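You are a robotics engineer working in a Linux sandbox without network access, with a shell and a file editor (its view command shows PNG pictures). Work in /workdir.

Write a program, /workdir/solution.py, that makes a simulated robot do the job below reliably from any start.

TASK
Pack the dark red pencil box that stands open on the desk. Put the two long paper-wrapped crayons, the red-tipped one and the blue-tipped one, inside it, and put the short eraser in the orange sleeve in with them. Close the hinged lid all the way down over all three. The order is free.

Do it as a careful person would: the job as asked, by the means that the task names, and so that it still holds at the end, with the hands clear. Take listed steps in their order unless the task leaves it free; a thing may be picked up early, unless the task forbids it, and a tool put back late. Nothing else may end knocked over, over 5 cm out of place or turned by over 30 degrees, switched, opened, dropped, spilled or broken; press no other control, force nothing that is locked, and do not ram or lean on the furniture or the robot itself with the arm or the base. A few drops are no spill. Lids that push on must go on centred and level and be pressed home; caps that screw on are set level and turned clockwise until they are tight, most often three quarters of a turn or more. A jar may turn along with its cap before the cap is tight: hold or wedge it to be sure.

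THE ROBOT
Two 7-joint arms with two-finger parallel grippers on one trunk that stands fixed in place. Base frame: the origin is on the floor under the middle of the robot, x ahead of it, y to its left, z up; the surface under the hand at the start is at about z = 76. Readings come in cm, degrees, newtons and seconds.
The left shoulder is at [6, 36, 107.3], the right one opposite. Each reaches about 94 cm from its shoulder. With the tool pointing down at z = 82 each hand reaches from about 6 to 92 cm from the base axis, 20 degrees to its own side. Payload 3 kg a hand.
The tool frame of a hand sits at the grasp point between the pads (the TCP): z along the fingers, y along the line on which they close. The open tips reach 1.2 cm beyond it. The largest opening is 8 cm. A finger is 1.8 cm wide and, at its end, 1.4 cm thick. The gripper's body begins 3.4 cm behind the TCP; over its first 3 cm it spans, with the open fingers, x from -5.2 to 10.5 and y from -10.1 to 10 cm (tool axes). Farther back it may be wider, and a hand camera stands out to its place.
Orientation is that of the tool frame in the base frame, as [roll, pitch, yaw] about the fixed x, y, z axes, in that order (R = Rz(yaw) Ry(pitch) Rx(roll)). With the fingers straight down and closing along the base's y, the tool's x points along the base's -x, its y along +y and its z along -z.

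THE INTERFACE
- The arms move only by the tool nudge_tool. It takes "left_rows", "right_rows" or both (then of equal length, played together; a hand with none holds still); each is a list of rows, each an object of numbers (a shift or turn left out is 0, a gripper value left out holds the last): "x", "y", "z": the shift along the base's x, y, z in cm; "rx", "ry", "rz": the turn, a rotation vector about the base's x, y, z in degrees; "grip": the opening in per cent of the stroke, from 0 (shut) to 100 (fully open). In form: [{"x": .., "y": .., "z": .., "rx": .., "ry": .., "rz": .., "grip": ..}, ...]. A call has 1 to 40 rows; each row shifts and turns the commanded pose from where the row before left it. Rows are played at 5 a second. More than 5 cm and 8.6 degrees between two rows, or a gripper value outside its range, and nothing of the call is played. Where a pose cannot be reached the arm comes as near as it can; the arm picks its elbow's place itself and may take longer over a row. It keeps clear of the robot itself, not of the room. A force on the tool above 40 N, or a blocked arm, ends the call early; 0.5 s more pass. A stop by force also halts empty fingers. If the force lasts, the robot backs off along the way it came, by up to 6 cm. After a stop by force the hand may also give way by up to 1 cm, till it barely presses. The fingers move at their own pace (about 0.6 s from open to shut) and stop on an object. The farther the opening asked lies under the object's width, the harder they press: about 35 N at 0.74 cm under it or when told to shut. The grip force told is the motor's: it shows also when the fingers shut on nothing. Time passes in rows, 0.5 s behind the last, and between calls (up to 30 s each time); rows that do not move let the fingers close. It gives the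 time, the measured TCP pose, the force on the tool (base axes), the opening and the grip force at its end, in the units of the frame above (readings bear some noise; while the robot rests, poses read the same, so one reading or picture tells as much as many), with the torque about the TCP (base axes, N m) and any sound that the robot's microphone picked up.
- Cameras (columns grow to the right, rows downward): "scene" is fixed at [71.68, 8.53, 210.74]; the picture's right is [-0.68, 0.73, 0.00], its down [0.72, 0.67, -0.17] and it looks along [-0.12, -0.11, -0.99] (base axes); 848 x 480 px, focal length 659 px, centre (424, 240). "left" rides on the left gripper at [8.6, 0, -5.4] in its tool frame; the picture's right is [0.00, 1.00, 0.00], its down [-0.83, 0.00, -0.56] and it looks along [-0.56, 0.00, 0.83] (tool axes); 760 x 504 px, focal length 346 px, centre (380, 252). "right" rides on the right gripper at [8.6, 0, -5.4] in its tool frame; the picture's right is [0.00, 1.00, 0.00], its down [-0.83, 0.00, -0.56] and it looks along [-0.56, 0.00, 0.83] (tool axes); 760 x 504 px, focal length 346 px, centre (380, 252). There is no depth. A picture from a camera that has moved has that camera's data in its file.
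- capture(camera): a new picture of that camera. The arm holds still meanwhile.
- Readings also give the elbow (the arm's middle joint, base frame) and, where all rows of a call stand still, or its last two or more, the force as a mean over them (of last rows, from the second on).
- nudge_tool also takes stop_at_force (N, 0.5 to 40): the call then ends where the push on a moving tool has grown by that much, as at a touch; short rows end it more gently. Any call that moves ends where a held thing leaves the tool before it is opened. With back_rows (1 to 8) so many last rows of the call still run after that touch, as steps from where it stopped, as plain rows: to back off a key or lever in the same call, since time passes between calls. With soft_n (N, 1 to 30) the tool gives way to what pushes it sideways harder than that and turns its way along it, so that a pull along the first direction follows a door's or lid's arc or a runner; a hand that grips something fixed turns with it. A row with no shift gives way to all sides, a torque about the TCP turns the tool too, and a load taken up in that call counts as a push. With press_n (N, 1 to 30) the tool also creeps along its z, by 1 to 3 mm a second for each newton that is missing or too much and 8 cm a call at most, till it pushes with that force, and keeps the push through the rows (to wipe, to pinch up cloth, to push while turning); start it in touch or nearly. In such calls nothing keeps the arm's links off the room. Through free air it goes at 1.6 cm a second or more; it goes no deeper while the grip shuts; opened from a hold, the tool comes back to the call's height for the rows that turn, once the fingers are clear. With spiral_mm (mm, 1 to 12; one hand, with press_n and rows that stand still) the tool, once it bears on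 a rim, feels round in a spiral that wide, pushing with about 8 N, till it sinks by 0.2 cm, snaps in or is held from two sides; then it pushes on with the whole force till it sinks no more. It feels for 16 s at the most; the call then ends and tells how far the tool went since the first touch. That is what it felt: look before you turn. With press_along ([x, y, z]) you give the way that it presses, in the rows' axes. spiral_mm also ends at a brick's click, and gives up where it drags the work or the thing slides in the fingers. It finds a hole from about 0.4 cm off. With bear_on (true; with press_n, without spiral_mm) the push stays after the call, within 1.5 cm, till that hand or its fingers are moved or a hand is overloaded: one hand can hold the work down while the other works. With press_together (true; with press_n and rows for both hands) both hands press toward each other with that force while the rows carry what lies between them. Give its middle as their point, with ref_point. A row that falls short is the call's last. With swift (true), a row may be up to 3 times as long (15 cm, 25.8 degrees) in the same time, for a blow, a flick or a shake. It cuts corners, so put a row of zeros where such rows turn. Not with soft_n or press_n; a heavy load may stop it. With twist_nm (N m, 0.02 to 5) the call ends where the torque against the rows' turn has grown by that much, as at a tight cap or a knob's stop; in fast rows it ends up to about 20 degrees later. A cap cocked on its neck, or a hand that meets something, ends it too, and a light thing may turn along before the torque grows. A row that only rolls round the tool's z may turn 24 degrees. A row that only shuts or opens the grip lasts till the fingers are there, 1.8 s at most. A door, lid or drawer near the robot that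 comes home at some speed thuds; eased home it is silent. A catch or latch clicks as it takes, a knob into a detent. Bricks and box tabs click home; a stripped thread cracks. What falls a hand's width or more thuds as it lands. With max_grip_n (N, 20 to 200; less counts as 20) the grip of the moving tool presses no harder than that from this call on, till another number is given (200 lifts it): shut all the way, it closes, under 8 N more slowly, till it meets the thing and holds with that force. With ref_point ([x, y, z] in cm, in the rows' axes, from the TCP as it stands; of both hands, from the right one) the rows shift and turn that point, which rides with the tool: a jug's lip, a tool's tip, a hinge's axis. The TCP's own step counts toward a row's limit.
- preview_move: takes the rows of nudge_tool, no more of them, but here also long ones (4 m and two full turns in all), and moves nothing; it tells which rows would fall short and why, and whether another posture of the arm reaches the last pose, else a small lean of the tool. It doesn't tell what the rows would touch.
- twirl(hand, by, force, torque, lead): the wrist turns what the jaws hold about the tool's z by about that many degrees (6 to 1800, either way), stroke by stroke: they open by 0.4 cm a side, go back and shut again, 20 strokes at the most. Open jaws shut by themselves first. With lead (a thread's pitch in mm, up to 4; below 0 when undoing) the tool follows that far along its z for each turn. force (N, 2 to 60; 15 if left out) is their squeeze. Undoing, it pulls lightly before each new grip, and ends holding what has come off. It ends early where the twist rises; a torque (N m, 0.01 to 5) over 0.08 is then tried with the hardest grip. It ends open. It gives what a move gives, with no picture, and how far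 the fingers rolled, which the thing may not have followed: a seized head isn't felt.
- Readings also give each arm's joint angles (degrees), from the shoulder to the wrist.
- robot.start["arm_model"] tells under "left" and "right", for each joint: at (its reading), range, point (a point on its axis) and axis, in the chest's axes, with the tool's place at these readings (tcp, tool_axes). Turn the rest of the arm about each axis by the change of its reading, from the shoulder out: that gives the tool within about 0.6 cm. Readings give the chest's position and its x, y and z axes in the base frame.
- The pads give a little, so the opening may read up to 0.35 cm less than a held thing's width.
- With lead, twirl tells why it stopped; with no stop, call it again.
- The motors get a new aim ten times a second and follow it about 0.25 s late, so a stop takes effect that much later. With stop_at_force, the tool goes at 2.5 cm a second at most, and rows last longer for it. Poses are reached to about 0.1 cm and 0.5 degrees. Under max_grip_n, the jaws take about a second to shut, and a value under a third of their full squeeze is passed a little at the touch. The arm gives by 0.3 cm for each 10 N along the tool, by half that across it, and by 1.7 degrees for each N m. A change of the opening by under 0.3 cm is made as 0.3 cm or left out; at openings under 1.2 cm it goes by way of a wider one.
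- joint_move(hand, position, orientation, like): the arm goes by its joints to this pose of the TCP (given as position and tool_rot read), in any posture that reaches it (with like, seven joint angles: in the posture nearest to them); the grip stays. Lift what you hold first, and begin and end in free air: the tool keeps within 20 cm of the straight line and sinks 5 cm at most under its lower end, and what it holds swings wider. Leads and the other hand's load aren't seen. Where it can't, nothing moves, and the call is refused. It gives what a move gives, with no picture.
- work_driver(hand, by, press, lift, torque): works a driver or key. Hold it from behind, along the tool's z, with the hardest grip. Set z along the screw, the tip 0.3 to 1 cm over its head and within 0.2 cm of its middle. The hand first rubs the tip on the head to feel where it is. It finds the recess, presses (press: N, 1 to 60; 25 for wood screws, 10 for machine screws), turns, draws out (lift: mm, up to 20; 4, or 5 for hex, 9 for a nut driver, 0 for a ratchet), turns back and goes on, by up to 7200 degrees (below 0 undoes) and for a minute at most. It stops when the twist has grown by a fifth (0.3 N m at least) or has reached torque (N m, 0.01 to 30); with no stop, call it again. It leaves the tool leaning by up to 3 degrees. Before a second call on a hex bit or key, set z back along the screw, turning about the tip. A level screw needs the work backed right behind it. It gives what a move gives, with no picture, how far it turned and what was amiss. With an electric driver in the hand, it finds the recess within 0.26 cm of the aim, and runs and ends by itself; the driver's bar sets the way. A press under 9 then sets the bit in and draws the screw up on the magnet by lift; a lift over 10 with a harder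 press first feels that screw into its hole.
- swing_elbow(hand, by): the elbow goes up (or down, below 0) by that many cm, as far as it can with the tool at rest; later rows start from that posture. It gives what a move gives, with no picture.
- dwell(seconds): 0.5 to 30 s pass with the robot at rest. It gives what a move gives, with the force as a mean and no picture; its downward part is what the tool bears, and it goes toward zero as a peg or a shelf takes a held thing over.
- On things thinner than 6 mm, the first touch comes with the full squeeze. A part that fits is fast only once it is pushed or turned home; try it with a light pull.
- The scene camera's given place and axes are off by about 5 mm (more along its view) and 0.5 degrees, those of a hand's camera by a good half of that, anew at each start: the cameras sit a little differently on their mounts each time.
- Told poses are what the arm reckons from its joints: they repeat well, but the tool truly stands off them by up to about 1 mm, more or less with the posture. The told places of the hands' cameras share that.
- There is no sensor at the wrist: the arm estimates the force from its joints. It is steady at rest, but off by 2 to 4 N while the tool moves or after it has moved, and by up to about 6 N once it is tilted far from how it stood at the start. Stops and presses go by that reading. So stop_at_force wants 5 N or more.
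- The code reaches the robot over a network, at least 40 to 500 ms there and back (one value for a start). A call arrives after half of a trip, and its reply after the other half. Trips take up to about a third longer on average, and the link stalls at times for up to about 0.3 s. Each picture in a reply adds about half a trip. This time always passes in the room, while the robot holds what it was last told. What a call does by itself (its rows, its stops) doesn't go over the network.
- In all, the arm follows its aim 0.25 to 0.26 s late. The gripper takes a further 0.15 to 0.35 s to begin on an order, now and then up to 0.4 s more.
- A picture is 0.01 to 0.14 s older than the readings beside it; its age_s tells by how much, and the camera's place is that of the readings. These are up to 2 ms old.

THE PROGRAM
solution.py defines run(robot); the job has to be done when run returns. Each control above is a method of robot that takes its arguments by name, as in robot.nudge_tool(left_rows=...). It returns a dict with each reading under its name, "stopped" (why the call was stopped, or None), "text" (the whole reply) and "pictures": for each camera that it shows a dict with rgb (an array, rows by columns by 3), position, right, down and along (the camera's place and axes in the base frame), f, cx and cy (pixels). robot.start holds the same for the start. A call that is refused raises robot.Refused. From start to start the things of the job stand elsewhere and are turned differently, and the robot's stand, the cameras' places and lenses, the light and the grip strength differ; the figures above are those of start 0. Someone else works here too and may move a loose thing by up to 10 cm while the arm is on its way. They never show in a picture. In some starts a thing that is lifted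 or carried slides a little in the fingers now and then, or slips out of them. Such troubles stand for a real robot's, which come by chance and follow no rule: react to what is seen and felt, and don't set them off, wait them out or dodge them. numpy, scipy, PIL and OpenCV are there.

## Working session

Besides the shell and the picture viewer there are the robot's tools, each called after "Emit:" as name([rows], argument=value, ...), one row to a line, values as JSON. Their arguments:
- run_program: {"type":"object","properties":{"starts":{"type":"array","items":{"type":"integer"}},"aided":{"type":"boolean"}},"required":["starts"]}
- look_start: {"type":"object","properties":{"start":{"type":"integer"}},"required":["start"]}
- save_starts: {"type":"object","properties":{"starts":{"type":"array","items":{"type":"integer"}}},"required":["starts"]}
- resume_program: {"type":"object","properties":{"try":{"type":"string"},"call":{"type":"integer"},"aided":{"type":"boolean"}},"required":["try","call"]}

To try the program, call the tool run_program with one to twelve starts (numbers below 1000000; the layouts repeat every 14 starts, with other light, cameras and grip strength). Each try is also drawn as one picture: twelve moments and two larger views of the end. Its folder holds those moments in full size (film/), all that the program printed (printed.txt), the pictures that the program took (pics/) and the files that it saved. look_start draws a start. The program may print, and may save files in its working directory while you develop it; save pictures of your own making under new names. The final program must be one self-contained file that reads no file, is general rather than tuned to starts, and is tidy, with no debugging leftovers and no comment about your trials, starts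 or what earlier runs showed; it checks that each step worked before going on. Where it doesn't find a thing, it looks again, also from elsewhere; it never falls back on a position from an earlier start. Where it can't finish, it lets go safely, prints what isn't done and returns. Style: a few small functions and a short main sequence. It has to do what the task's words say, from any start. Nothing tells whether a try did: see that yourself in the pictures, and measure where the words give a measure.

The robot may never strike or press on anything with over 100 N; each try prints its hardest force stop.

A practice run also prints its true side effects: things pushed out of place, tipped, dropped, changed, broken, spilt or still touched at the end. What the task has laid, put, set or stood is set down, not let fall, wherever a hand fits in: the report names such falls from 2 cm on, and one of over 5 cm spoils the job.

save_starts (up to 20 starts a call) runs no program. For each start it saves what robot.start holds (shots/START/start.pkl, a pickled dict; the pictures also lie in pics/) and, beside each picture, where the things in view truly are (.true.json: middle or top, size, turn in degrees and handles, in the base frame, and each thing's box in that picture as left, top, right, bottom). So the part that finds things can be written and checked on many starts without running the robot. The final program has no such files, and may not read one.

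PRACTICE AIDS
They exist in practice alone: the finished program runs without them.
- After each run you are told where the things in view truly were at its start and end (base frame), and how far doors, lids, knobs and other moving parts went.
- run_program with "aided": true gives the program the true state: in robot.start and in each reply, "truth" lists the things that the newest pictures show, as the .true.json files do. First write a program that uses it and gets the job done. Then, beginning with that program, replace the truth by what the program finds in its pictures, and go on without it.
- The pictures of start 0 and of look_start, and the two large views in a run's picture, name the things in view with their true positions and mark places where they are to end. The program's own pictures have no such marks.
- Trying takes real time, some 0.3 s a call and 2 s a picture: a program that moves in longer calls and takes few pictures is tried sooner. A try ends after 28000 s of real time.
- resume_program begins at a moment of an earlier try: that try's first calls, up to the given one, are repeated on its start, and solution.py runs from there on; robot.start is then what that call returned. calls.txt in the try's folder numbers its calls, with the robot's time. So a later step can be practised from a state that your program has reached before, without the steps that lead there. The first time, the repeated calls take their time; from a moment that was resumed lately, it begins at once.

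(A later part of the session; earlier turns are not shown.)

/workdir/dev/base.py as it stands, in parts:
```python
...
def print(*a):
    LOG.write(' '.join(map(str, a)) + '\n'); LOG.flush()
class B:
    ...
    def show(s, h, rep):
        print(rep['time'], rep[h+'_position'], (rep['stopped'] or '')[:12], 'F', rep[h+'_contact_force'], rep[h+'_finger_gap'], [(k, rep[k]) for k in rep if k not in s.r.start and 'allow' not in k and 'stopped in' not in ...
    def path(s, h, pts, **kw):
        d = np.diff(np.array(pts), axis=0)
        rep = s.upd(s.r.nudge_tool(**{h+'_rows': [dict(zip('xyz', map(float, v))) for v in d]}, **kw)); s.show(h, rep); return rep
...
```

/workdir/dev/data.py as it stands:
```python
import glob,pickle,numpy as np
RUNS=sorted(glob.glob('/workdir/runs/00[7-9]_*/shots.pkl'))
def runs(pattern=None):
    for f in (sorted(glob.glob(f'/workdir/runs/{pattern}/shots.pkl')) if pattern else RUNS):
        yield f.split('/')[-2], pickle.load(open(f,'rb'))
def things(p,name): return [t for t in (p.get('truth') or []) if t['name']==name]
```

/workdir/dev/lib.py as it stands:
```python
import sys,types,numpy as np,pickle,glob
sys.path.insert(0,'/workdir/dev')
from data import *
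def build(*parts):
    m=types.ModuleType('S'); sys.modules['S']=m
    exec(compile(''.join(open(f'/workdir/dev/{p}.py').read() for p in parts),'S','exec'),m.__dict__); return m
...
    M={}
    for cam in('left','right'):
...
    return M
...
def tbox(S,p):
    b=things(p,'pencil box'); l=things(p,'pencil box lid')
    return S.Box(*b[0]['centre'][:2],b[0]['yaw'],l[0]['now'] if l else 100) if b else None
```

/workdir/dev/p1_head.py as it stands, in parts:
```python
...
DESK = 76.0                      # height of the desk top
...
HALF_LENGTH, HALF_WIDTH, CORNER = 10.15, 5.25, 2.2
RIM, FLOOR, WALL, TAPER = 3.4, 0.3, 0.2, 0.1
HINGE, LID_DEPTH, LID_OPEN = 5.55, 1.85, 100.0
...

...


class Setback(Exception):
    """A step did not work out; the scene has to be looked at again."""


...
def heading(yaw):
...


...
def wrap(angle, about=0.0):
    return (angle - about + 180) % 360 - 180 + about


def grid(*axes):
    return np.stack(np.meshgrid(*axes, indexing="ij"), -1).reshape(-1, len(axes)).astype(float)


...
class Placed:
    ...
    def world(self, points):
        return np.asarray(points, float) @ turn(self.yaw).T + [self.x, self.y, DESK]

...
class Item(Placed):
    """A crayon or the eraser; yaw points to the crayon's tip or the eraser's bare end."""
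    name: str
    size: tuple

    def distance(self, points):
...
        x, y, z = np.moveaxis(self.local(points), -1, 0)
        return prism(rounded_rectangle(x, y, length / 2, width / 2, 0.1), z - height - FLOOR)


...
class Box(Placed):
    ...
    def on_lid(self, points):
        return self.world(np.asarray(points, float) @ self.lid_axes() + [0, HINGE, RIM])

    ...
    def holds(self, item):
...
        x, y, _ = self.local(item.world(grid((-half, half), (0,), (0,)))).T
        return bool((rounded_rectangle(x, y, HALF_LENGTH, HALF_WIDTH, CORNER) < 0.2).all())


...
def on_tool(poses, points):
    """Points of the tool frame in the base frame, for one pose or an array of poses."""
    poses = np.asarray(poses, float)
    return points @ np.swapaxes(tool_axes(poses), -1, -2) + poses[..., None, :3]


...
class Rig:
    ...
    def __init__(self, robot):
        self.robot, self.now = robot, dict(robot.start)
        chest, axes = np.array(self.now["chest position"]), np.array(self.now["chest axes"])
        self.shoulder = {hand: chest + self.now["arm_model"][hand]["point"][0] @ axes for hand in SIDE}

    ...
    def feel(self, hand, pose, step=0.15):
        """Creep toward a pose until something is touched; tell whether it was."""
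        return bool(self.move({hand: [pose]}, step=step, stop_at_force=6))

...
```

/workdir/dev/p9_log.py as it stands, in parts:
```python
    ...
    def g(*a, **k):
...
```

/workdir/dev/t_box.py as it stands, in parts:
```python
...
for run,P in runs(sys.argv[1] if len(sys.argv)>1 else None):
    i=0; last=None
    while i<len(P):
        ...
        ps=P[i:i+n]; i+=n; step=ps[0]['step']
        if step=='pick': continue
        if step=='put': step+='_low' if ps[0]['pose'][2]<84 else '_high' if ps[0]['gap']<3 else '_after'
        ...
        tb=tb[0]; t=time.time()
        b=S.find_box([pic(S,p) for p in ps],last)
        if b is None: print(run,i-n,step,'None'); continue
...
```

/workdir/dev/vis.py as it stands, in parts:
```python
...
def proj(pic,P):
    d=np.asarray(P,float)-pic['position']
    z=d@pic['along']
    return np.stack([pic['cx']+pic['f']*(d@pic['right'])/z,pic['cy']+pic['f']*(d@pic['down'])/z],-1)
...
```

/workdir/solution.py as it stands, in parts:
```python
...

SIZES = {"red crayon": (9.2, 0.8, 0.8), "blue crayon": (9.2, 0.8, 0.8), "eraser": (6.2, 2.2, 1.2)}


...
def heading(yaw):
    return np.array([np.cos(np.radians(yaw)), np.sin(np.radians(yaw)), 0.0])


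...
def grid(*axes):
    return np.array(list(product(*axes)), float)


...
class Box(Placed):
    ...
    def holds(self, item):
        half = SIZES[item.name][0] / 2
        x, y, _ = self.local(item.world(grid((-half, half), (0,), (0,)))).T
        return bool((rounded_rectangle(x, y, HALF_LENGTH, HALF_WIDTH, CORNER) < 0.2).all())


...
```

```bash
cd /workdir; python3 - <<'E'
s=open('dev/p1_head.py').read()
s=s.replace('''SIZES = {"red crayon": (9.2, 0.8, 0.8), "blue crayon": (9.2, 0.8, 0.8), "eraser": (6.2, 2.2, 1.2)}
''','''# Length, width and height of each item, for each way that it can lie.
SIZES = {"red crayon": [(9.2, 0.8, 0.8)], "blue crayon": [(9.2, 0.8, 0.8)], "eraser": [(6.2, 2.2, 1.2), (6.2, 1.2, 2.2)]}
''')
s=s.replace('''    name: str

    def distance(self, points):
        length, width, height = SIZES[self.name]''','''    name: str
    size: tuple

    def distance(self, points):
        length, width, height = self.size''')
s=s.replace("half = SIZES[item.name][0] / 2","half = item.size[0] / 2")
open('dev/p1_head.py','w').write(s)
E
cat > dev/p2_see.py <<'E'
# ---------------------------------------------------------------- seeing

def ramp(values, zero, one):
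    return ((values - zero) / (one - zero)).clip(0, 1)


def climb(score, start, steps, rounds):
    """The nearest peak (value, place) of a function, by steps along its axes that halve each round."""
    best, value = np.array(start, float), score(start)
    for steps in np.outer(0.5 ** np.arange(rounds), steps):
        moves = [move for move in np.vstack([np.diag(steps), -np.diag(steps)]) if move.any()]
        for _ in range(12):
            before = value
            for move in moves:
                tried = score(best + move)
                if tried > value:
                    best, value = best + move, tried
            if value == before:
                break
    return value, best


def camera_axes(shot):
    return np.column_stack([shot["right"], shot["down"], shot["along"]])


def mount_error(shots, pose):
    """How far a hand's camera sits off its stated place, in its own axes, by where the open pads show."""
    light = np.log(np.max([cv2.GaussianBlur(np.float32(shot["rgb"][..., 0]), (0, 0), 1) for shot in shots], 0) + 20)
    shot = shots[-1]
    edges = np.vstack([grid((0.8,), (-4.8, -4.5, -4.2, 4.2, 4.5, 4.8), (1.1,)),
                       grid((-0.9, -0.7, -0.5), (-4.0, 4.0), (1.1,))])
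    outward = np.array([(0, -2)] * 6 + [(2, 0), (-2, 0)] * 3)
    shifts = grid(*[np.arange(-0.8, 0.81, 0.04)] * 3)
    local = (on_tool(pose, edges) - shot["position"]) @ camera_axes(shot) - shifts[:, None]
    pixels = [shot["cx"], shot["cy"]] + shot["f"] * local[..., :2] / local[..., 2:]
    outside, inside = (light[tuple((pixels + side * outward).astype(int).T[::-1])] for side in (1, -1))
    contrast = (outside - inside).clip(None, 1).mean(0) - 0.1 * (shifts ** 2).sum(1)
    return np.average(shifts, axis=0, weights=np.exp((contrast - contrast.max()) / 0.01))


SEEN, CRIMSON, PALE, BLUE, RED, ORANGE, BARE, GREEN, LIGHT = range(9)


class Picture:
    """A hand camera's picture as maps of the colours that matter, told by ratios so that shadows do not."""

    def __init__(self, shot, mount, pose, gap):
        self.axes, self.f, self.middle = camera_axes(shot), shot["f"], np.array([shot["cx"], shot["cy"]])
        self.position = shot["position"] + self.axes @ mount
        light, green, blue = np.moveaxis(cv2.GaussianBlur(np.float32(shot["rgb"]), (0, 0), 0.7) + 2, -1, 0)
        green, blue = green / light, blue / light
        yellow = green - blue

        (left, top), (right, _) = self.project(on_tool(pose, grid((0.8,), (-gap / 2, gap / 2), (1.1,))))
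        rows, columns = np.indices(light.shape)
        outward = np.maximum(left - columns, columns - right)
        seen = (rows < top - 6) | (outward < -4 - 2.5 * gap) | (outward > 75 + rows - top)

        crimson = ramp(green + blue, 0.74, 0.62) * ramp(yellow, 0.26, 0.14)
        pale = ramp(np.minimum(blue, green - 0.15), 0.3, 0.6) * ramp(yellow, 0.0, 0.08) * ramp(light, 25, 45)
        blue_wax = ramp(yellow, 0.12, -0.02) * ramp(green, 0.6, 0.72) * ramp(light, 190, 150)
        red_wax = ramp(yellow, 0.3, 0.18) * ramp(green, 0.72, 0.58)
        orange = ramp(yellow, 0.14, 0.22) * ramp(blue, 0.55, 0.4)
        maps = [seen, crimson, pale, blue_wax, red_wax, orange, orange * ramp(light, 60, 90), green, np.log(light)]
        self.maps = np.float32(np.dstack(maps) * seen[..., None])
        self.maps[[0, -1]] = self.maps[:, [0, -1]] = 0

    def project(self, points):
        local = (points - self.position) @ self.axes
        return self.middle + self.f * local[..., :2] / local[..., 2:].clip(1.0)

    def at(self, points):
        """The maps' values where these points show; all zero for points that do not."""
        pixels = self.project(points).clip(0, np.array(self.maps.shape[1::-1]) - 1).astype(int)
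        return self.maps[pixels[..., 1], pixels[..., 0]]


def outline(*rings):
    """Points round the box's outline, for rings given by how far they are drawn in and their height."""
    angles = np.radians((np.arange(0, 360, 90)[:, None] + np.linspace(0, 90, 6)).ravel())
    corners = np.repeat([[1, 1], [-1, 1], [-1, -1], [1, -1]], 6, axis=0) * [HALF_LENGTH - CORNER, HALF_WIDTH - CORNER]
    arcs = np.column_stack([np.cos(angles), np.sin(angles)])
    return np.vstack([np.column_stack([corners + (CORNER - inset) * arcs, 0 * angles + z]) for inset, z in rings])


TRAY = outline((0, RIM), (0.35, 0.4), (0.7, 0))
LID = outline((0, 0), (0.2, 1.3), (0.7, LID_DEPTH)) + [0, HINGE, 0]


def box_overlap(pictures, scale):
    """A function that scores a box by the crimson within its outline, in pictures shrunk by the scale.

    The outer walls may mirror the desk, so only within the rims does a lack of crimson count much.
    """
    small = [cv2.resize(p.maps[..., :2], None, fx=1 / scale, fy=1 / scale, interpolation=cv2.INTER_AREA) for p in pictures]
    gains = [(m[..., CRIMSON] - 0.1 * m[..., SEEN], 0.6 * (m[..., CRIMSON] - m[..., SEEN])) for m in small]

    def score(values):
        box = Box(*values[:3], np.clip(values[3], 0, LID_OPEN))
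        parts, total = (box.world(TRAY), box.on_lid(LID)), 0.0
        for picture, (whole, within_rims) in zip(pictures, gains):
            pixels = [np.int32((picture.project(part) / scale - 0.5).clip(-2000, 2000) * 64) for part in parts]
            for gain, count in ((whole, None), (within_rims, 24)):
                mask = np.zeros(gain.shape, np.uint8)
                for part in pixels:
                    cv2.fillConvexPoly(mask, cv2.convexHull(part[:count]), 255, cv2.LINE_AA, 6)
                total += np.vdot(mask, gain) * scale ** 2 / 255
        return total
    return score


def find_box(pictures, last, lid_free):
    """The box that fits the pictures best, or None. One seen before is taken to be turned by little."""
    rough, fine = box_overlap(pictures, 8), box_overlap(pictures, 2)
    spots = grid(np.arange(36, 90, 3.0), np.arange(-48, 49, 3.0), (DESK + 2,))
    shown = sum(picture.at(spots) for picture in pictures)
    spots = spots[shown[:, CRIMSON] > 0.4 * shown[:, SEEN]]
    yaws, lid = (np.arange(0, 360, 20), LID_OPEN) if last is None else (last.yaw + np.arange(-40, 41, 20), last.lid)
    guesses = sorted(((x, y, yaw, lid) for (x, y, _), yaw in product(spots, yaws)), key=rough)[-5:]
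    if not guesses:
        return None
    guesses += [astuple(last)] if last else []
    guess = max((climb(rough, guess, (1.2, 1.2, 8, 16 * lid_free), 3) for guess in guesses), key=lambda peak: peak[0])[1]
    x, y, yaw, lid = climb(fine, guess, (0.4, 0.4, 2, 4 * lid_free), 4)[1]
    return Box(x, y, yaw, np.clip(lid, 0, LID_OPEN))


def likeness(picture, name, size, places, base=DESK):
    """How well an item at each of these places (x, y, yaw) matches the picture: about 1 at best."""
    c, s = np.cos(np.radians(places[:, 2:])), np.sin(np.radians(places[:, 2:]))

    def values(xs, ys, z):
        x, y = grid(xs, ys).T
        return picture.at(np.stack([places[:, :1] + c * x - s * y, places[:, 1:2] + s * x + c * y, 0 * c * x + base + z], -1))

    def share(colour, *where):
        found = values(*where)
        return found[..., colour].sum(1) / found[..., SEEN].sum(1).clip(0.7 * found.shape[1])

    _, width, height = size
    if "crayon" in name:
        along = np.linspace(-4.05, 2.8, 9)
        ends = ((3.25, 3.6, 4.0, -4.45), (0,), 0.6)
        paper = share(PALE, along, (-0.18, 0.18), 0.6) - share(PALE, along, (-0.75, 0.75), 0.5) - 0.3 * share(PALE, *ends)
        blue = share(BLUE, *ends)
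        wax = blue if "blue" in name else share(RED, *ends) * ramp(share(BLUE, (-4.5, -4.8, -5.2, 3.6), (0,), 0.6), 0.2, 0)
        return paper * (0.25 + 0.75 * ramp(wax, 0, 0.7))

    half, bare, sleeve = width / 2, (1.2, 2.0, 2.85), np.linspace(-2.7, 0.75, 5)
    across = (0.22 - half, 0, half - 0.22)
    beside = [np.minimum(*(values(*where, z)[..., PALE] for z in (0, height))).mean(1)
              for where in ((bare, (-half - 0.3, half + 0.3)), ((3.4,), across))]
    white = share(PALE, bare, across, height) - 0.5 * beside[0] - 0.25 * beside[1] - 0.4 * share(PALE, sleeve, across, height)
    inside, outside = (values(sleeve, (-half - by, half + by), height) for by in (-0.22, 0.25))
    step = np.abs(inside - outside)[..., [GREEN, LIGHT]] @ [8, 1.5] * inside[..., SEEN] * outside[..., SEEN]
    hue = ramp(share(GREEN, sleeve, across, height), 0.62, 0.48)
    return white.clip(0) * share(ORANGE, sleeve, across, height) * (0.2 + 0.55 * step.clip(0, 1).mean(1) + 0.25 * hue)


def sightings(picture, name, x, y, reach):
    """The best matches (likeness, item) for an item within reach of a place."""
    xs, ys = (np.arange(-reach, reach, 0.35) + middle for middle in (x, y))
    found = []
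    for size in SIZES[name]:
        spots = grid(xs, ys, (DESK + size[2],))
        pale = ndimage.uniform_filter(picture.at(spots)[:, PALE].reshape(len(xs), -1), 2 if "crayon" in name else 3)
        spots = spots[(pale - ndimage.uniform_filter(pale, 13) > 0.25).ravel()]
        if not len(spots):
            continue
        yaws = np.arange(0, 360, 7.5 if "crayon" in name else 15)
        places = np.column_stack([np.repeat(spots[:, :2], len(yaws), 0), np.tile(yaws, len(spots))])
        places[:, :2] -= (-0.6 if "crayon" in name else 2.05) * heading(places[:, 2])[:, :2]
        scores = likeness(picture, name, size, places)
        for _ in range(3):
            place = places[scores.argmax()]
            scores[np.hypot(*(places[:, :2] - place[:2]).T) < 1.5] = -1
            for step in (0.2, 0.12, 0.06):
                near = place + grid(*[np.arange(-2, 3) * step] * 2, np.arange(-2, 3) * step * 200 / size[0])
                fits = likeness(picture, name, size, near)
                place = np.average(near, axis=0, weights=np.exp((fits - fits.max()) / 0.015))
            found.append((fits.max(), Item(*place, name, size)))
    return sorted(found, key=lambda sighting: -sighting[0])
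E
python3 - <<'E'
s=open('/workdir/dev/p1_head.py').read()
s=s.replace("    return np.array([np.cos(np.radians(yaw)), np.sin(np.radians(yaw)), 0.0])","    return np.stack([np.cos(np.radians(yaw)), np.sin(np.radians(yaw)), 0 * yaw], -1)")
open('/workdir/dev/p1_head.py','w').write(s)
s=open('/workdir/dev/p2_see.py').read()
s=s.replace('''def grid''','''def grid''')
open('/workdir/dev/p2_see.py','w').write(s)
s=open('/workdir/dev/p1_head.py').read()
s=s.replace("    return np.array(list(product(*axes)), float)","    return np.stack(np.meshgrid(*axes, indexing=\"ij\"), -1).reshape(-1, len(axes)).astype(float)")
open('/workdir/dev/p1_head.py','w').write(s)
s=open('/workdir/dev/lib.py').read()
i=s.index('def pic'); j=s.index('def tbox')
s=s[:i]+'''def mounts(S,P):
    M={}
    for cam in('left','right'):
        sv=[p for p in P if p['cam']==cam and p['step']=='survey'][:2]
        M[cam]=S.mount_error(sv,sv[-1]['pose'])
    for p in P: p['mount']=M[p['cam']]
    return M
def pic(S,p,cal=True):
    return S.Picture(p,p['mount']*cal,p['pose'],p['gap'])
'''+s[j:]
open('/workdir/dev/lib.py','w').write(s)
E
cat > dev/t_item.py <<'E'
import sys,time; sys.path.insert(0,'/workdir/dev')
from lib import *
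from collections import defaultdict
np.set_printoptions(precision=2,suppress=True,linewidth=170)
S=build('p1_head','p2_see')
out=[];MM=[]
for run,P in runs(sys.argv[1] if len(sys.argv)>1 else None):
    MM+=list(mounts(S,P).values())
    for i,p in enumerate(P):
        if p['gap']<2.4 or p['step'] not in('survey','pick','put') or (p['step']=='survey' and 4<=i<len(P)-14): continue
        q=pic(S,p); tb=tbox(S,p)
        for name in S.SIZES:
            T=things(p,name.split()[-1])
            t0=time.time(); f=S.sightings(q,name,*( (q.position[0]+8,q.position[1],42) if p['step']=='survey' else (p['pose'][0],p['pose'][1],14)))
            for k,(sc,it) in enumerate(f):
                m=[t for t in T if np.hypot(t['centre'][0]-it.x,t['centre'][1]-it.y)<1.6]
                e=None
                if m:
                    t=m[0]; e=np.r_[S.Placed(*t['centre'][:2],t['yaw']).local([it.x,it.y,0])[:2],S.wrap(it.yaw-t['yaw'])]
                    ce=np.r_[it.x-t['centre'][0],it.y-t['centre'][1],0]@q.axes
                out.append(dict(run=run,i=i,step=p['step']+('_low' if p['pose'][2]<84 else ''),name=name,k=k,sc=sc,it=(it.x,it.y,it.yaw),size=it.size,e=e,inbox=bool(tb and tb.holds(it)),t=time.time()-t0,idx=[j for j,t in enumerate(T) if m and t is m[0]],n=len(T)))
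pickle.dump(out,open('/tmp/items.pkl','wb')); print(np.mean(MM,0),np.std(MM,0))
E
cat > dev/t_item2.py <<'E'
import pickle,numpy as np
from collections import defaultdict
np.set_printoptions(precision=2,suppress=True,linewidth=170)
O=pickle.load(open('/tmp/items.pkl','rb')); R=defaultdict(list); F=defaultdict(list); seen=set()
for o in O:
    right=o['e'] is not None and (o['n']<2 or o['idx'][0]==(o['name']=='blue crayon'))
    key=o['run'],o['i'],o['name']
    if right:
        if key in seen: continue
        seen.add(key)
        if o['n']<2 and 'crayon' in o['name'] and o['sc']<.35: continue
        R[o['name'],o['step'],o['inbox']].append(np.r_[o['sc'],o['e'],o['size'][1]==1.2])
    else: F[o['name']].append((round(float(o['sc']),2),o['run'][4:],o['i'],np.round(o['it']).astype(int).tolist(),'other' if o['e'] is not None else ''))
for k in sorted(R):
    v=np.array(R[k]); g=v[(v[:,0]>.4)]; ok=np.abs(g[:,3])<20
    print(*k,len(v),'score',np.percentile(v[:,0],[0,10,50]),'turned',(~ok).sum(),'edge',int(g[:,4].sum()),'bias',g[ok,1:4].mean(0),'sd',g[ok,1:4].std(0),'max',np.abs(g[ok,1:4]).max(0))
for k in F: print(k,sorted(F[k],reverse=True)[:7])
print('time',np.mean([o['t'] for o in O]),np.max([o['t'] for o in O]))
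E
time python3 dev/t_item.py; python3 dev/t_item2.py
```

```text
[-0.06 -0.01  0.07] [0.19 0.15 0.29]
blue crayon pick False 20 score [0.58 0.98 1.  ] turned 4 edge 0 bias [-0.01  0.04  0.11] sd [0.16 0.16 0.41] max [0.38 0.44 0.79]
blue crayon pick True 1 score [0.87 0.87 0.87] turned 0 edge 0 bias [ 0.22 -0.32  0.88] sd [0. 0. 0.] max [0.22 0.32 0.88]
blue crayon pick_low False 20 score [0.38 0.48 0.98] turned 3 edge 0 bias [-0.08  0.03 -0.72] sd [0.29 0.2  1.81] max [0.68 0.6  7.29]
real	3m6.434s
user	2m56.177s
sys	0m9.786s
/workdir/dev/t_item2.py:16: RuntimeWarning: Mean of empty slice.
  print(*k,len(v),'score',np.percentile(v[:,0],[0,10,50]),'turned',(~ok).sum(),'edge',int(g[:,4].sum()),'bias',g[ok,1:4].mean(0),'sd',g[ok,1:4].std(0),'max',np.abs(g[ok,1:4]).max(0))
numpy/_core/_methods.py:136: RuntimeWarning: invalid value encountered in divide
  ret = um.true_divide(
numpy/_core/_methods.py:222: RuntimeWarning: Degrees of freedom <= 0 for slice
  ret = _var(a, axis=axis, dtype=dtype, out=out, ddof=ddof,
numpy/_core/_methods.py:180: RuntimeWarning: invalid value encountered in divide
  arrmean = um.true_divide(arrmean, div, out=arrmean,
numpy/_core/_methods.py:211: RuntimeWarning: invalid value encountered in divide
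  ret = um.true_divide(
Traceback (most recent call last):
  File "/workdir/dev/t_item2.py", line 16, in <module>
    print(*k,len(v),'score',np.percentile(v[:,0],[0,10,50]),'turned',(~ok).sum(),'edge',int(g[:,4].sum()),'bias',g[ok,1:4].mean(0),'sd',g[ok,1:4].std(0),'max',np.abs(g[ok,1:4]).max(0))
                                                                                                                                                               ~~~~~~~~~~~~~~~~~~~~~^^^
ValueError: zero-size array to reduction operation maximum which has no identity
```

```bash
cd /workdir; python3 - <<'E'
s=open('dev/t_item2.py').read()
s=s.replace("    print(*k,","    if not ok.any(): print(*k,len(v),'low scores',v[:,0]); continue\n    print(*k,")
s=s.replace("'score',","'sc',").replace("'turned'","'flip'")
open('dev/t_item2.py','w').write(s)
E
python3 dev/t_item2.py | cut -c1-420
```

```text
blue crayon pick False 20 sc [0.58 0.98 1.  ] flip 4 edge 0 bias [-0.01  0.04  0.11] sd [0.16 0.16 0.41] max [0.38 0.44 0.79]
blue crayon pick True 1 sc [0.87 0.87 0.87] flip 0 edge 0 bias [ 0.22 -0.32  0.88] sd [0. 0. 0.] max [0.22 0.32 0.88]
blue crayon pick_low False 20 sc [0.38 0.48 0.98] flip 3 edge 0 bias [-0.08  0.03 -0.72] sd [0.29 0.2  1.81] max [0.68 0.6  7.29]
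blue crayon pick_low True 1 low scores [0.11]
blue crayon put False 2 sc [0.52 0.57 0.76] flip 0 edge 0 bias [ 0.24 -0.01  0.68] sd [0.44 0.   0.5 ] max [0.68 0.01 1.18]
blue crayon put True 23 sc [0.75 0.86 1.  ] flip 2 edge 0 bias [0.04 0.02 0.17] sd [0.23 0.14 0.73] max [0.42 0.29 2.81]
blue crayon survey False 37 sc [0.94 0.98 1.  ] flip 1 edge 0 bias [ 0.02  0.03 -0.02] sd [0.16 0.16 0.76] max [0.41 0.44 3.25]
blue crayon survey True 22 sc [0.44 0.87 0.99] flip 3 edge 0 bias [-0.01  0.08 -0.02] sd [0.24 0.19 0.89] max [0.57 0.6  2.05]
eraser pick False 16 sc [0.52 0.81 0.94] flip 0 edge 1 bias [ 0.01  0.03 -0.3 ] sd [0.33 0.2  1.77] max [1.2  0.76 6.66]
eraser pick_low False 15 sc [0.74 0.81 0.91] flip 0 edge 0 bias [-0.11 -0.01  0.13] sd [0.2  0.08 1.15] max [0.44 0.14 2.41]
eraser put False 3 sc [0.71 0.71 0.72] flip 0 edge 2 bias [ 0.25 -0.43 -0.6 ] sd [0.37 0.33 2.13] max [0.56 0.77 3.28]
eraser put True 10 sc [0.96 0.98 1.  ] flip 0 edge 0 bias [-0.15 -0.04 -0.23] sd [0.12 0.07 0.28] max [0.33 0.17 0.56]
eraser survey False 37 sc [0.56 0.73 0.85] flip 0 edge 2 bias [-0.1  -0.03  0.12] sd [0.18 0.28 2.74] max [ 0.55  1.22 14.41]
eraser survey True 20 sc [0.6  0.75 0.97] flip 0 edge 2 bias [-0.1   0.08 -0.25] sd [0.25 0.24 1.01] max [0.96 0.52 2.69]
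red crayon pick False 18 sc [1. 1. 1.] flip 1 edge 0 bias [-0.01 -0.01  0.12] sd [0.12 0.09 0.43] max [0.24 0.2  0.82]
red crayon pick True 3 sc [0.64 0.69 0.88] flip 2 edge 0 bias [-0.61 -0.02 -0.18] sd [0. 0. 0.] max [0.61 0.02 0.18]
red crayon pick_low False 18 sc [0.94 0.95 1.  ] flip 7 edge 0 bias [-0.06 -0.02 -0.08] sd [0.19 0.08 0.63] max [0.31 0.13 1.31]
red crayon pick_low True 1 sc [0.7 0.7 0.7] flip 0 edge 0 bias [-0.41 -0.03  0.19] sd [0. 0. 0.] max [0.41 0.03 0.19]
red crayon put True 36 sc [0.48 0.88 1.  ] flip 19 edge 0 bias [-0.06 -0.05  0.08] sd [0.2  0.21 0.72] max [0.36 0.59 1.37]
red crayon survey False 35 sc [0.62 0.95 1.  ] flip 0 edge 0 bias [-0.04  0.01  0.08] sd [0.19 0.17 0.76] max [0.37 0.45 1.76]
red crayon survey True 22 sc [0.51 0.79 0.99] flip 15 edge 0 bias [0.13 0.08 0.16] sd [0.31 0.23 0.68] max [0.78 0.39 1.41]
red crayon [(1.0, 'start6', 8, [58, -2, 340], ''), (1.0, 'start10', 9, [49, 17, 237], ''), (0.96, 'start9', 29, [65, -15, 113], 'other'), (0.95, 'start9', 30, [66, -17, 293], 'other'), (0.94, 'start9', 19, [65, -15, 113], 'other'), (0.94, 'start10', 31, [54, 9, 335], 'other'), (0.94, 'start0', 20, [67, -6, 39], 'other')]
blue crayon [(0.63, 'start8', 15, [59, 24, 296], ''), (0.54, 'start10', 3, [86, -2, 84], ''), (0.52, 'start10', 33, [86, -2, 84], ''), (0.48, 'start10', 42, [86, -2, 84], ''), (0.46, 'start16', 42, [87, -37, 7], ''), (0.46, 'start16', 3, [87, -37, 7], ''), (0.45, 'start6', 2, [89, 85, 181], '')]
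eraser [(0.92, 'start6', 15, [46, -15, 253], ''), (0.9, 'start1', 3, [95, -58, 261], ''), (0.87, 'start7', 25, [54, -36, 97], ''), (0.86, 'start13', 42, [100, -58, 264], ''), (0.85, 'start13', 33, [100, -58, 260], ''), (0.83, 'start1', 1, [97, -8, 347], ''), (0.82, 'start13', 3, [100, -58, 269], '')]
time 0.24415013148584438 1.0600676536560059
```

```bash
cd /workdir; cat > dev/crops.py <<'E'
import sys; sys.path.insert(0,'/workdir/dev')
from lib import *; import cv2
from vis import proj
def crops(cases,cols=5):
    ims=[];cache={}
    for run,i,(x,y,yaw),label in cases:
        if run not in cache: cache={run:dict(runs(run))[run]}
        p=cache[run][i]; a=np.radians(yaw); u=np.array([np.cos(a),np.sin(a),0]); v=np.array([np.sin(a),-np.cos(a),0])
        A,B=np.meshgrid(np.arange(-7.5,7.5,.05),np.arange(-4,4,.05))
        uv=proj(p,np.array([x,y,76.8])+A[...,None]*u+B[...,None]*v).astype(np.float32)-.5
        im=cv2.remap(p['rgb'],uv[...,0],uv[...,1],cv2.INTER_LINEAR)[...,::-1].copy()
        cv2.putText(im,f'{run[4:]}/{i} {label}',(3,14),0,.45,(255,255,255),1); cv2.circle(im,(150,80),2,(0,255,0),-1); ims.append(im)
    while len(ims)%cols: ims.append(0*ims[0])
    cv2.imwrite('/workdir/pics/sheet.png',np.vstack([np.hstack(ims[i:i+cols]) for i in range(0,len(ims),cols)]))
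E
cat > /tmp/a.py <<'E'
import sys; sys.path.insert(0,'/workdir/dev')
from crops import *
O=pickle.load(open('/tmp/items.pkl','rb')); C=[]
def pick(f,n):
    L=sorted([o for o in O if f(o)],key=lambda o:-o['sc']); S=[]; 
    for o in L:
        if not any(o['run']==s['run'] and np.hypot(o['it'][0]-s['it'][0],o['it'][1]-s['it'][1])<3 for s in S): S.append(o)
    return [(o['run'],o['i'],o['it'],f"{o['name'][:4]} {o['sc']:.2f} w{o['size'][1]}") for o in S[:n]]
C+=pick(lambda o:o['name']=='eraser' and o['e'] is None and o['it'][0]>60,10)
C+=pick(lambda o:o['name']=='eraser' and o['e'] is not None and o['k']==0 and o['size'][1]==1.2,5)
C+=pick(lambda o:o['name']=='red crayon' and o['e'] is not None and o['n']==2 and o['idx'][0]==1,5)
C+=pick(lambda o:o['name']=='red crayon' and o['e'] is None,5)
C+=pick(lambda o:'crayon' in o['name'] and o['e'] is not None and o['k']==0 and abs(o['e'][2])>90 and not o['inbox'],5)
crops(C)
E
python3 /tmp/a.py
```

```text
(no output)
```

View /workdir/pics/sheet.png

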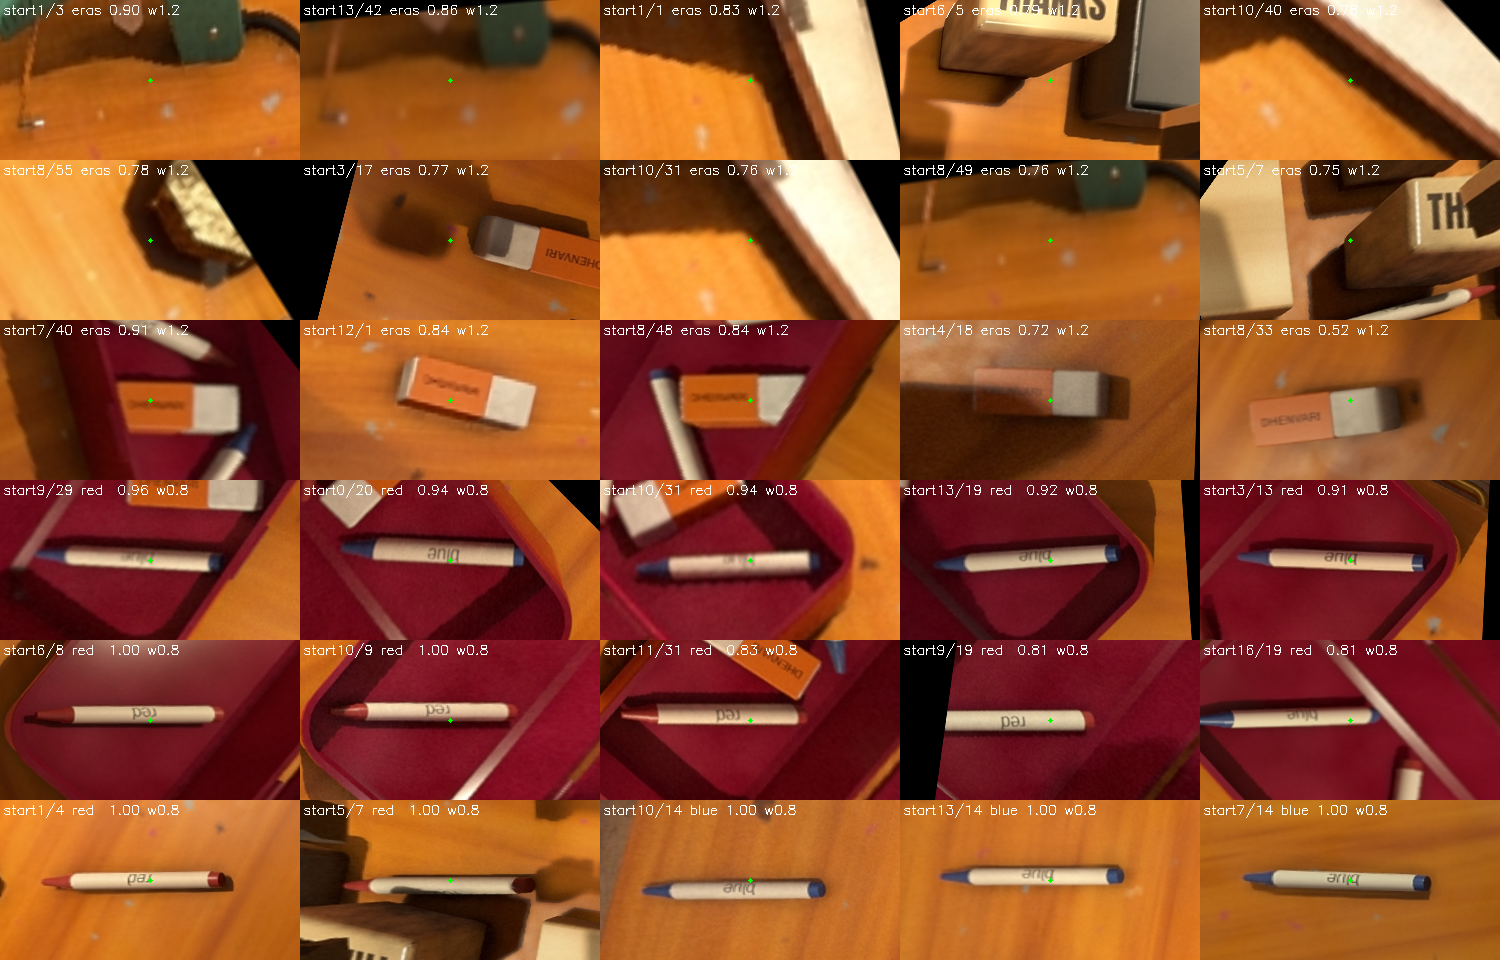

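```bash
cd /workdir; python3 - <<'E'
s=open('dev/p2_see.py').read()
i=s.index('def likeness(')
s=s[:i]+'''class Probe:
    """Reads a picture at points that are given in the frames of many places (x, y, yaw) at once."""

    def __init__(self, picture, places):
        self.picture, self.places = picture, np.atleast_2d(places)

    def values(self, xs, ys, z):
        x, y = grid(xs, ys).T[..., None]
        middles = self.places[:, None] * [1, 1, 0] + [0, 0, DESK + z]
        return self.picture.at(middles + x * heading(self.places[:, 2:]) + y * heading(self.places[:, 2:] + 90))

    def mean(self, *where):
        """The maps' means over the points; points that are hidden lower them once they are many."""
        values = self.values(*where)
        return values.sum(1).T / values[..., SEEN].sum(1).clip(0.7 * values.shape[1])


def wrapper_likeness(probe, _):
    """How well a crayon's paper wrapper, centred on each place, matches: about 1 at best."""
    along = np.linspace(-3.45, 3.45, 9)
    ends = probe.mean((-3.85, 3.85), (0,), 0.6)
    paper = probe.mean(along, (-0.2, 0.2), 0.65)[PALE] - probe.mean(along, (-0.7, 0.7), 0.45)[PALE] - 0.3 * ends[PALE]
    return paper * (0.6 + 0.4 * (ends[RED] + ends[BLUE]).clip(0, 1))


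def eraser_likeness(probe, size):
    """How well the eraser, with the middle of its bare end on each place, matches: about 1 at best."""
    half, height = size[1] / 2, size[2]
    bare, sleeved, across = (-0.85, 0, 0.85), np.linspace(-4.75, -1.3, 5), (0.2 - half, 0, half - 0.2)
    rubber, sleeve = probe.mean(bare, across, height), probe.mean(sleeved, across, height)
    sides, end = (np.minimum(probe.mean(*where, 0), probe.mean(*where, height))[PALE]
                  for where in ((bare, (-half - 0.3, half + 0.3)), ((1.35,), across)))
    white = (rubber[PALE] - 0.6 * sides - 0.3 * end - 0.5 * sleeve[PALE]).clip(0)
    lit = ramp(rubber[LIGHT] / rubber[SEEN].clip(0.1) - sleeve[LIGHT] / sleeve[SEEN].clip(0.1), -0.9, -0.4)
    edges = []
    for xs, ys, x_step, y_step in ((sleeved, (-half,), 0, -0.25), (sleeved, (half,), 0, 0.25), ((-5.1,), across, -0.25, 0)):
        inside, outside = (probe.values(np.add(xs, way * x_step), np.add(ys, way * y_step), height) for way in (-1, 1))
        step = np.abs(inside - outside)[..., [GREEN, LIGHT]] @ [10, 2] * inside[..., SEEN] * outside[..., SEEN]
        edges.append(step.clip(0, 1).mean(1))
    hue = ramp(sleeve[GREEN] / sleeve[SEEN].clip(0.1), 0.62, 0.48)
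    return white * lit * sleeve[ORANGE] * (0.1 + 0.35 * np.mean(edges, 0) + 0.35 * np.min(edges, 0) + 0.2 * hue)


def best_places(picture, likeness, size, area, yaws):
    """The best matches (likeness, place) about the pale spots of an area (x, y, reach)."""
    xs, ys = (middle + np.arange(-area[2], area[2], 0.3) for middle in area[:2])
    spots = grid(xs, ys, (DESK + size[2],))
    pale = ndimage.uniform_filter(picture.at(spots)[:, PALE].reshape(len(xs), -1), round(size[1] / 0.45))
    spots = spots[(pale - ndimage.uniform_filter(pale, 17) > 0.25).ravel() & within_reach(spots)]
    places = np.column_stack([np.repeat(spots[:, :2], len(yaws), 0), np.tile(yaws, len(spots))])
    scores, found = likeness(Probe(picture, places), size), []
    while len(found) < 4 and scores.max(initial=0) > 0.2:
        place = places[scores.argmax()]
        for step in (0.25, 0.12, 0.06):
            near = place + grid(*[np.arange(-2, 3) * step] * 3) * [1, 1, 20]
            fits = likeness(Probe(picture, near), size)
            place = np.average(near, axis=0, weights=np.exp((fits - fits.max()) / 0.015))
        along, across, _ = Placed(*place).local(places).T
        scores[scores.argmax()] = 0
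        scores[(np.abs(along) < size[0] / 2) & (np.abs(across) < size[1] / 2 + 0.2)] = 0
        found.append((fits.max(), place))
    return found


def within_reach(points):
    return (points[:, 0] > 34) & (points[:, 0] < 87) & (np.abs(points[:, 1]) < 64)


def sightings(picture, area):
    """What looks like a crayon or the eraser in an area (x, y, reach), as pairs of likeness and item."""
    found = []
    for score, place in best_places(picture, wrapper_likeness, CRAYON, area, np.arange(0, 180, 7.5)):
        probe = Probe(picture, [place, place + [0, 0, 180]])
        near, far, beside = (probe.mean(xs, ys, 0.4) for xs, ys in (
            ((3.9, 4.2, 4.5), (-0.1, 0.1)), ((4.6, 4.85, 5.1), (-0.1, 0.1)), ((4.6, 5.1), (-0.8, 0.8))))
        name, wax = ("blue crayon", BLUE) if near[BLUE].max() > 0.3 else ("red crayon", RED)
        x, y, yaw = probe.places[np.argmax(far[wax] - 0.5 * beside[wax] - 0.4 * far[SEEN])]
        found.append((score * ramp(near[wax].max(), -0.3, 0.5), Item(*(x, y) + 0.6 * heading(yaw)[:2], yaw, name, CRAYON)))
    for size, trust in ((ERASER, 1.0), (ERASER_ON_EDGE, 0.8)):
        for score, (x, y, yaw) in best_places(picture, eraser_likeness, size, area, np.arange(0, 360, 15)):
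            found.append((score * trust, Item(*(x, y) - 2.0 * heading(yaw)[:2], yaw, "eraser", size)))
    return found
'''
open('dev/p2_see.py','w').write(s)
s=open('dev/p1_head.py').read()
i=s.index('# Length, width and height of each'); j=s.index('class Setback')
s=s[:i]+'''NAMES = ("red crayon", "blue crayon", "eraser")
CRAYON, ERASER, ERASER_ON_EDGE = (9.2, 0.8, 0.8), (6.2, 2.2, 1.2), (6.2, 1.2, 2.2)


'''+s[j:]
open('dev/p1_head.py','w').write(s)
s=open('dev/t_item.py').read()
s=s.replace('''        for name in S.SIZES:
            T=things(p,name.split()[-1])
            t0=time.time(); f=S.sightings(q,name,*( (q.position[0]+8,q.position[1],42) if p['step']=='survey' else (p['pose'][0],p['pose'][1],14)))
''','''        t0=time.time(); F=S.sightings(q,(60,q.position[1],42) if p['step']=='survey' else (p['pose'][0],p['pose'][1],14)); t1=time.time()
        for name in S.NAMES:
            T=things(p,name.split()[-1]); f=sorted([x for x in F if x[1].name==name],key=lambda x:-x[0])
''').replace("t=time.time()-t0","t=t1-t0")
open('dev/t_item.py','w').write(s)
E
time python3 dev/t_item.py; python3 dev/t_item2.py | cut -c1-420
```

```text
[-0.06 -0.01  0.07] [0.19 0.15 0.29]
blue crayon pick False 20 sc [0.56 0.89 1.  ] flip 0 edge 0 bias [0.01 0.04 0.12] sd [0.14 0.13 0.39] max [0.33 0.36 0.85]
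blue crayon pick True 1 sc [0.87 0.87 0.87] flip 0 edge 0 bias [ 1.04 -0.35  0.14] sd [0. 0. 0.] max [1.04 0.35 0.14]
blue crayon pick_low False 20 sc [0.28 0.46 0.94] flip 0 edge 0 bias [-0.05  0.02 -0.11] sd [0.23 0.22 0.75] max [0.71 0.64 1.61]
blue crayon put False 2 sc [0.54 0.59 0.77] flip 1 edge 0 bias [-0.2  -0.03 -0.01] sd [0. 0. 0.] max [0.2  0.03 0.01]
blue crayon put True 23 sc [0.62 0.89 1.  ] flip 0 edge 0 bias [0.03 0.02 0.11] sd [0.21 0.14 0.61] max [0.41 0.29 2.23]
blue crayon survey False 37 sc [0.7  0.92 1.  ] flip 0 edge 0 bias [0.03 0.03 0.27] sd [0.16 0.14 0.44] max [0.47 0.34 1.26]
blue crayon survey True 21 sc [0.56 0.84 0.97] flip 0 edge 0 bias [-0.04  0.06  0.16] sd [0.22 0.21 0.96] max [0.56 0.62 2.71]
eraser pick False 16 sc [0.39 0.69 0.94] flip 0 edge 0 bias [-0.02 -0.02 -0.15] sd [0.16 0.07 1.1 ] max [0.37 0.15 3.15]
eraser pick_low False 14 sc [0.74 0.8  0.91] flip 0 edge 0 bias [-0.02  0.    0.05] sd [0.25 0.08 0.94] max [0.46 0.14 2.  ]
eraser put False 3 sc [0.37 0.41 0.58] flip 0 edge 0 bias [-0.1  -0.25  7.54] sd [0.16 0.18 3.58] max [ 0.26  0.42 11.12]
eraser put True 10 sc [0.98 0.99 1.  ] flip 0 edge 0 bias [-0.09 -0.04 -0.19] sd [0.12 0.07 0.34] max [0.27 0.17 0.72]
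eraser survey False 37 sc [0.52 0.64 0.85] flip 0 edge 0 bias [-0.03 -0.05  0.08] sd [0.17 0.18 1.55] max [0.42 0.54 3.33]
eraser survey True 21 sc [0.24 0.63 0.96] flip 0 edge 0 bias [-0.03  0.05 -0.29] sd [0.13 0.2  1.37] max [0.27 0.4  3.98]
red crayon pick False 18 sc [0.95 0.97 0.99] flip 0 edge 0 bias [-0.03 -0.    0.26] sd [0.1  0.08 0.46] max [0.18 0.2  1.04]
red crayon pick True 3 sc [0.51 0.58 0.88] flip 0 edge 0 bias [ 0.36 -0.11  0.46] sd [0.69 0.33 0.44] max [1.1  0.56 1.07]
red crayon pick_low False 18 sc [0.11 0.88 0.96] flip 0 edge 0 bias [-0.02 -0.01  0.07] sd [0.13 0.08 0.63] max [0.25 0.16 1.17]
red crayon put True 37 sc [0.46 0.84 0.99] flip 25 edge 0 bias [-0.1   0.09  0.06] sd [0.17 0.17 0.47] max [0.35 0.38 0.96]
red crayon survey False 35 sc [0.54 0.9  0.97] flip 0 edge 0 bias [-0.04  0.01  0.05] sd [0.18 0.16 0.51] max [0.42 0.46 1.05]
red crayon survey True 23 sc [0.54 0.75 0.97] flip 9 edge 0 bias [ 0.16  0.02 -0.04] sd [0.37 0.22 0.88] max [0.78 0.4  2.02]
red crayon [(0.87, 'start10', 15, [49, 16, 237], ''), (0.67, 'start11', 32, [55, -6, 61], ''), (0.66, 'start16', 19, [65, -9, 84], ''), (0.64, 'start1', 13, [55, -5, 12], ''), (0.63, 'start8', 58, [80, -38, 182], ''), (0.62, 'start12', 3, [81, -43, 183], ''), (0.61, 'start12', 37, [78, -7, 91], '')]
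eraser [(0.72, 'start6', 15, [46, -15, 251], ''), (0.71, 'start6', 15, [46, -15, 256], ''), (0.69, 'start6', 15, [46, -15, 254], ''), (0.68, 'start6', 15, [46, -15, 250], ''), (0.66, 'start7', 25, [54, -36, 96], ''), (0.65, 'start5', 5, [77, 34, 312], ''), (0.63, 'start16', 25, [55, -10, 226], '')]
blue crayon [(0.49, 'start16', 3, [87, -37, 3], ''), (0.46, 'start16', 33, [87, -37, 3], ''), (0.43, 'start10', 3, [77, -43, 2], ''), (0.4, 'start10', 42, [77, -43, 2], ''), (0.34, 'start7', 36, [68, -5, 261], '')]
time 0.401185444069179 1.4440839290618896
real	1m31.320s
user	1m30.479s
sys	0m0.980s
```

```bash
cd /workdir; for r in 008_start1 008_start3 008_start4 009_start7 009_start8 009_start9 009_start10 009_start11 009_start13 009_start16; do echo "$r: $(awk '/== press_shut/{f=1} /== survey/{f=0} f' runs/$r/log.txt | grep "stop_at_force\|press_n" | sed -E "s/^[0-9.]+ nudge_t . \[[-0-9.]+, [-0-9.]+, ([0-9.]+),.*F\[[-0-9.]+, [-0-9.]+, ([-0-9.]+)\].*\{'(stop_at_force|press_n)': ([0-9]+).*\} (stopped|).*(click|thud|  ).*(lid[-0-9.]+).*/z\1 F\2 \3=\4 \5 \6 \7;/" | sed 's/stop_at_force/s/; s/press_n/p/' | tr '\n' ' ') $(awk '/== press_shut/{f=1} /== survey/{f=0} f' runs/$r/log.txt | grep -o "click\|thud" | tr '\n' ' ')"; done | cut -c1-330; grep -h "press_n" runs/009_start7/log.txt | cut -c1-200
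```

```text
008_start1: z83.3 F2.9 s=12     lid5.7; z82.7 F3.1 s=6 stopped    lid2.2; z82.5 F6.3 p=8     lid1.0; z82.31 F14.5 p=15  click lid-0.0;  click 
008_start3: z83.25 F2.6 s=12     lid5.6; z82.72 F2.8 s=6 stopped    lid2.5; z82.67 F8.3 p=8     lid2.2; z82.6 F14.4 p=15     lid1.9; z82.27 F21.2 p=22  click lid-0.0;  click 
008_start4: z83.32 F0.8 s=12     lid6.1; z82.68 F2.2 s=6 stopped    lid2.4; z82.58 F8.3 p=8     lid1.9; z82.26 F14.5 p=15  click lid-0.0;  click 
009_start7: z83.26 F0.2 s=12     lid6.1; z82.6 F1.4 s=6 stopped    lid2.4; z82.46 F8.6 p=8     lid1.7; z82.18 F14.7 p=15  click lid-0.0;  click 
009_start8: z83.29 F0.5 s=12     lid5.5; z82.72 F1.8 s=6 stopped    lid2.5; z82.64 F9.2 p=8     lid2.0; z82.41 F12.9 p=15     lid0.8; z82.26 F21.3 p=22  click lid-0.0;  click 
009_start9: z83.24 F1.0 s=12     lid5.6; z82.68 F1.3 s=6 stopped    lid2.4; z82.56 F8.1 p=8     lid1.7; z82.25 F14.1 p=15  click lid-0.0;  click 
009_start10: z83.29 F-0.2 s=12     lid5.7; z82.7 F2.4 s=6 stopped    lid2.5; z82.65 F6.7 p=8     lid2.2; z82.54 F14.8 p=15     lid1.7; z82.27 F21.9 p=22  click lid-0.0;  click 
009_start11: z83.24 F0.0 s=12     lid5.8; z82.66 F1.4 s=6 stopped    lid2.5; z82.58 F8.6 p=8     lid2.0; z82.21 F13.3 p=15  click lid0.0;  click 
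009_start13: z83.31 F-1.8 s=12     lid6.0; z82.7 F2.3 s=6 stopped    lid2.4; z82.61 F7.7 p=8     lid2.1; z82.51 F14.8 p=15     lid1.6; z82.25 F23.9 p=22  click lid-0.0;  click 
009_start16: z83.21 F0.1 s=12     lid5.6; z82.65 F2.8 s=6 stopped    lid2.4; z82.56 F7.2 p=8     lid1.9; z82.23 F14.3 p=15  click lid-0.0;  click 
188.9 nudge_t r [66.87, -10.66, 80.65, 126.93, 19.9] F[-2.6, 0.7, 6.7] g0.0 q7=-125.5 {'press_n': 8, 'press_along': [0, 0, -1], 'bear_on': True}   cra[56.3,-3.8,76.7]42/13 pen[60.9,-4.3,77.7]-8/0 cra[
224.3 nudge_t r [60.49, -8.28, 82.46, 81.9, 0.1] F[1.3, -0.5, 8.6] g0.0 q7=-60.3 {'press_n': 8, 'press_along': [0, 0, -1]}   cra[56.3,-3.8,76.7]42/17 pen[60.9,-4.3,77.7]-7/0 cra[65.4,-4.8,76.7]122/4 e
226.5 nudge_t r [60.48, -8.31, 82.18, 81.9, 0.1] F[-2.1, -3.0, 14.7] g0.0 q7=-60.5 {'press_n': 15, 'press_along': [0, 0, -1]}  click cra[56.4,-3.7,76.7]42/17 pen[60.9,-4.2,77.7]-7/0 cra[65.4,-4.8,76.7
```

```bash
cd /workdir; python3 - <<'E'
s=open('dev/t_box.py').read()
s=s.replace("    i=0; last=None","    i=0; last=None; mounts(S,P)")
s=s.replace("b=S.find_box([pic(S,p) for p in ps],last)","b=S.find_box([pic(S,p) for p in ps],last if n==4 else tb,n==4)")
s=s.replace("if step=='pick': continue","if step=='pick' or (step=='put' and S.Box(0,0,0) and tbox(S,ps[0]) and np.hypot(tbox(S,ps[0]).x-ps[0]['pose'][0],tbox(S,ps[0]).y-ps[0]['pose'][1])>12): continue")
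open('dev/t_box.py','w').write(s)
E
time python3 dev/t_box.py 2>&1 | tail -30
```

```text
008_start6 6 put_high [-0.29  2.3   1.5   0.    0.09] 100.0
009_start7 8 put_low [ 0.03  1.92 -0.75  0.    0.07] 100.0
survey             44 mean [ 0.07  0.14  0.11 -0.6   0.27] sd [0.16 0.09 0.45 0.85] max [0.3  0.44 1.   2.5 ]
put_high           36 mean [0.01 0.14 0.24 0.   0.09] sd [0.11 0.4  0.64 0.  ] max [0.29 2.3  1.75 0.  ]
put_low            36 mean [0.01 0.18 0.04 0.   0.08] sd [0.12 0.35 1.38 0.  ] max [0.3  1.92 3.   0.  ]
put_after          36 mean [0.01 0.06 0.19 0.   0.11] sd [0.11 0.11 0.45 0.  ] max [0.22 0.29 1.   0.  ]
half_shut          12 mean [0.06 0.08 0.25 0.   0.1 ] sd [0.09 0.12 0.75 0.  ] max [0.21 0.31 1.25 0.  ]
half_shut_half     12 mean [0.05 0.18 0.08 0.   0.07] sd [0.1  0.14 0.78 0.  ] max [0.25 0.49 1.25 0.  ]
press_shut_half    11 mean [0.01 0.05 0.07 0.   0.07] sd [0.11 0.13 0.64 0.  ] max [0.17 0.25 1.25 0.  ]
press_shut_shut    22 mean [0.03 0.01 0.05 0.   0.07] sd [0.14 0.13 0.86 0.  ] max [0.25 0.31 2.25 0.  ]
survey_shut        7 mean [0.04 0.11 0.   0.07 0.2 ] sd [0.11 0.07 0.57 0.17] max [0.24 0.21 0.75 0.5 ]
real	0m29.461s
user	0m28.154s
sys	0m1.281s
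```

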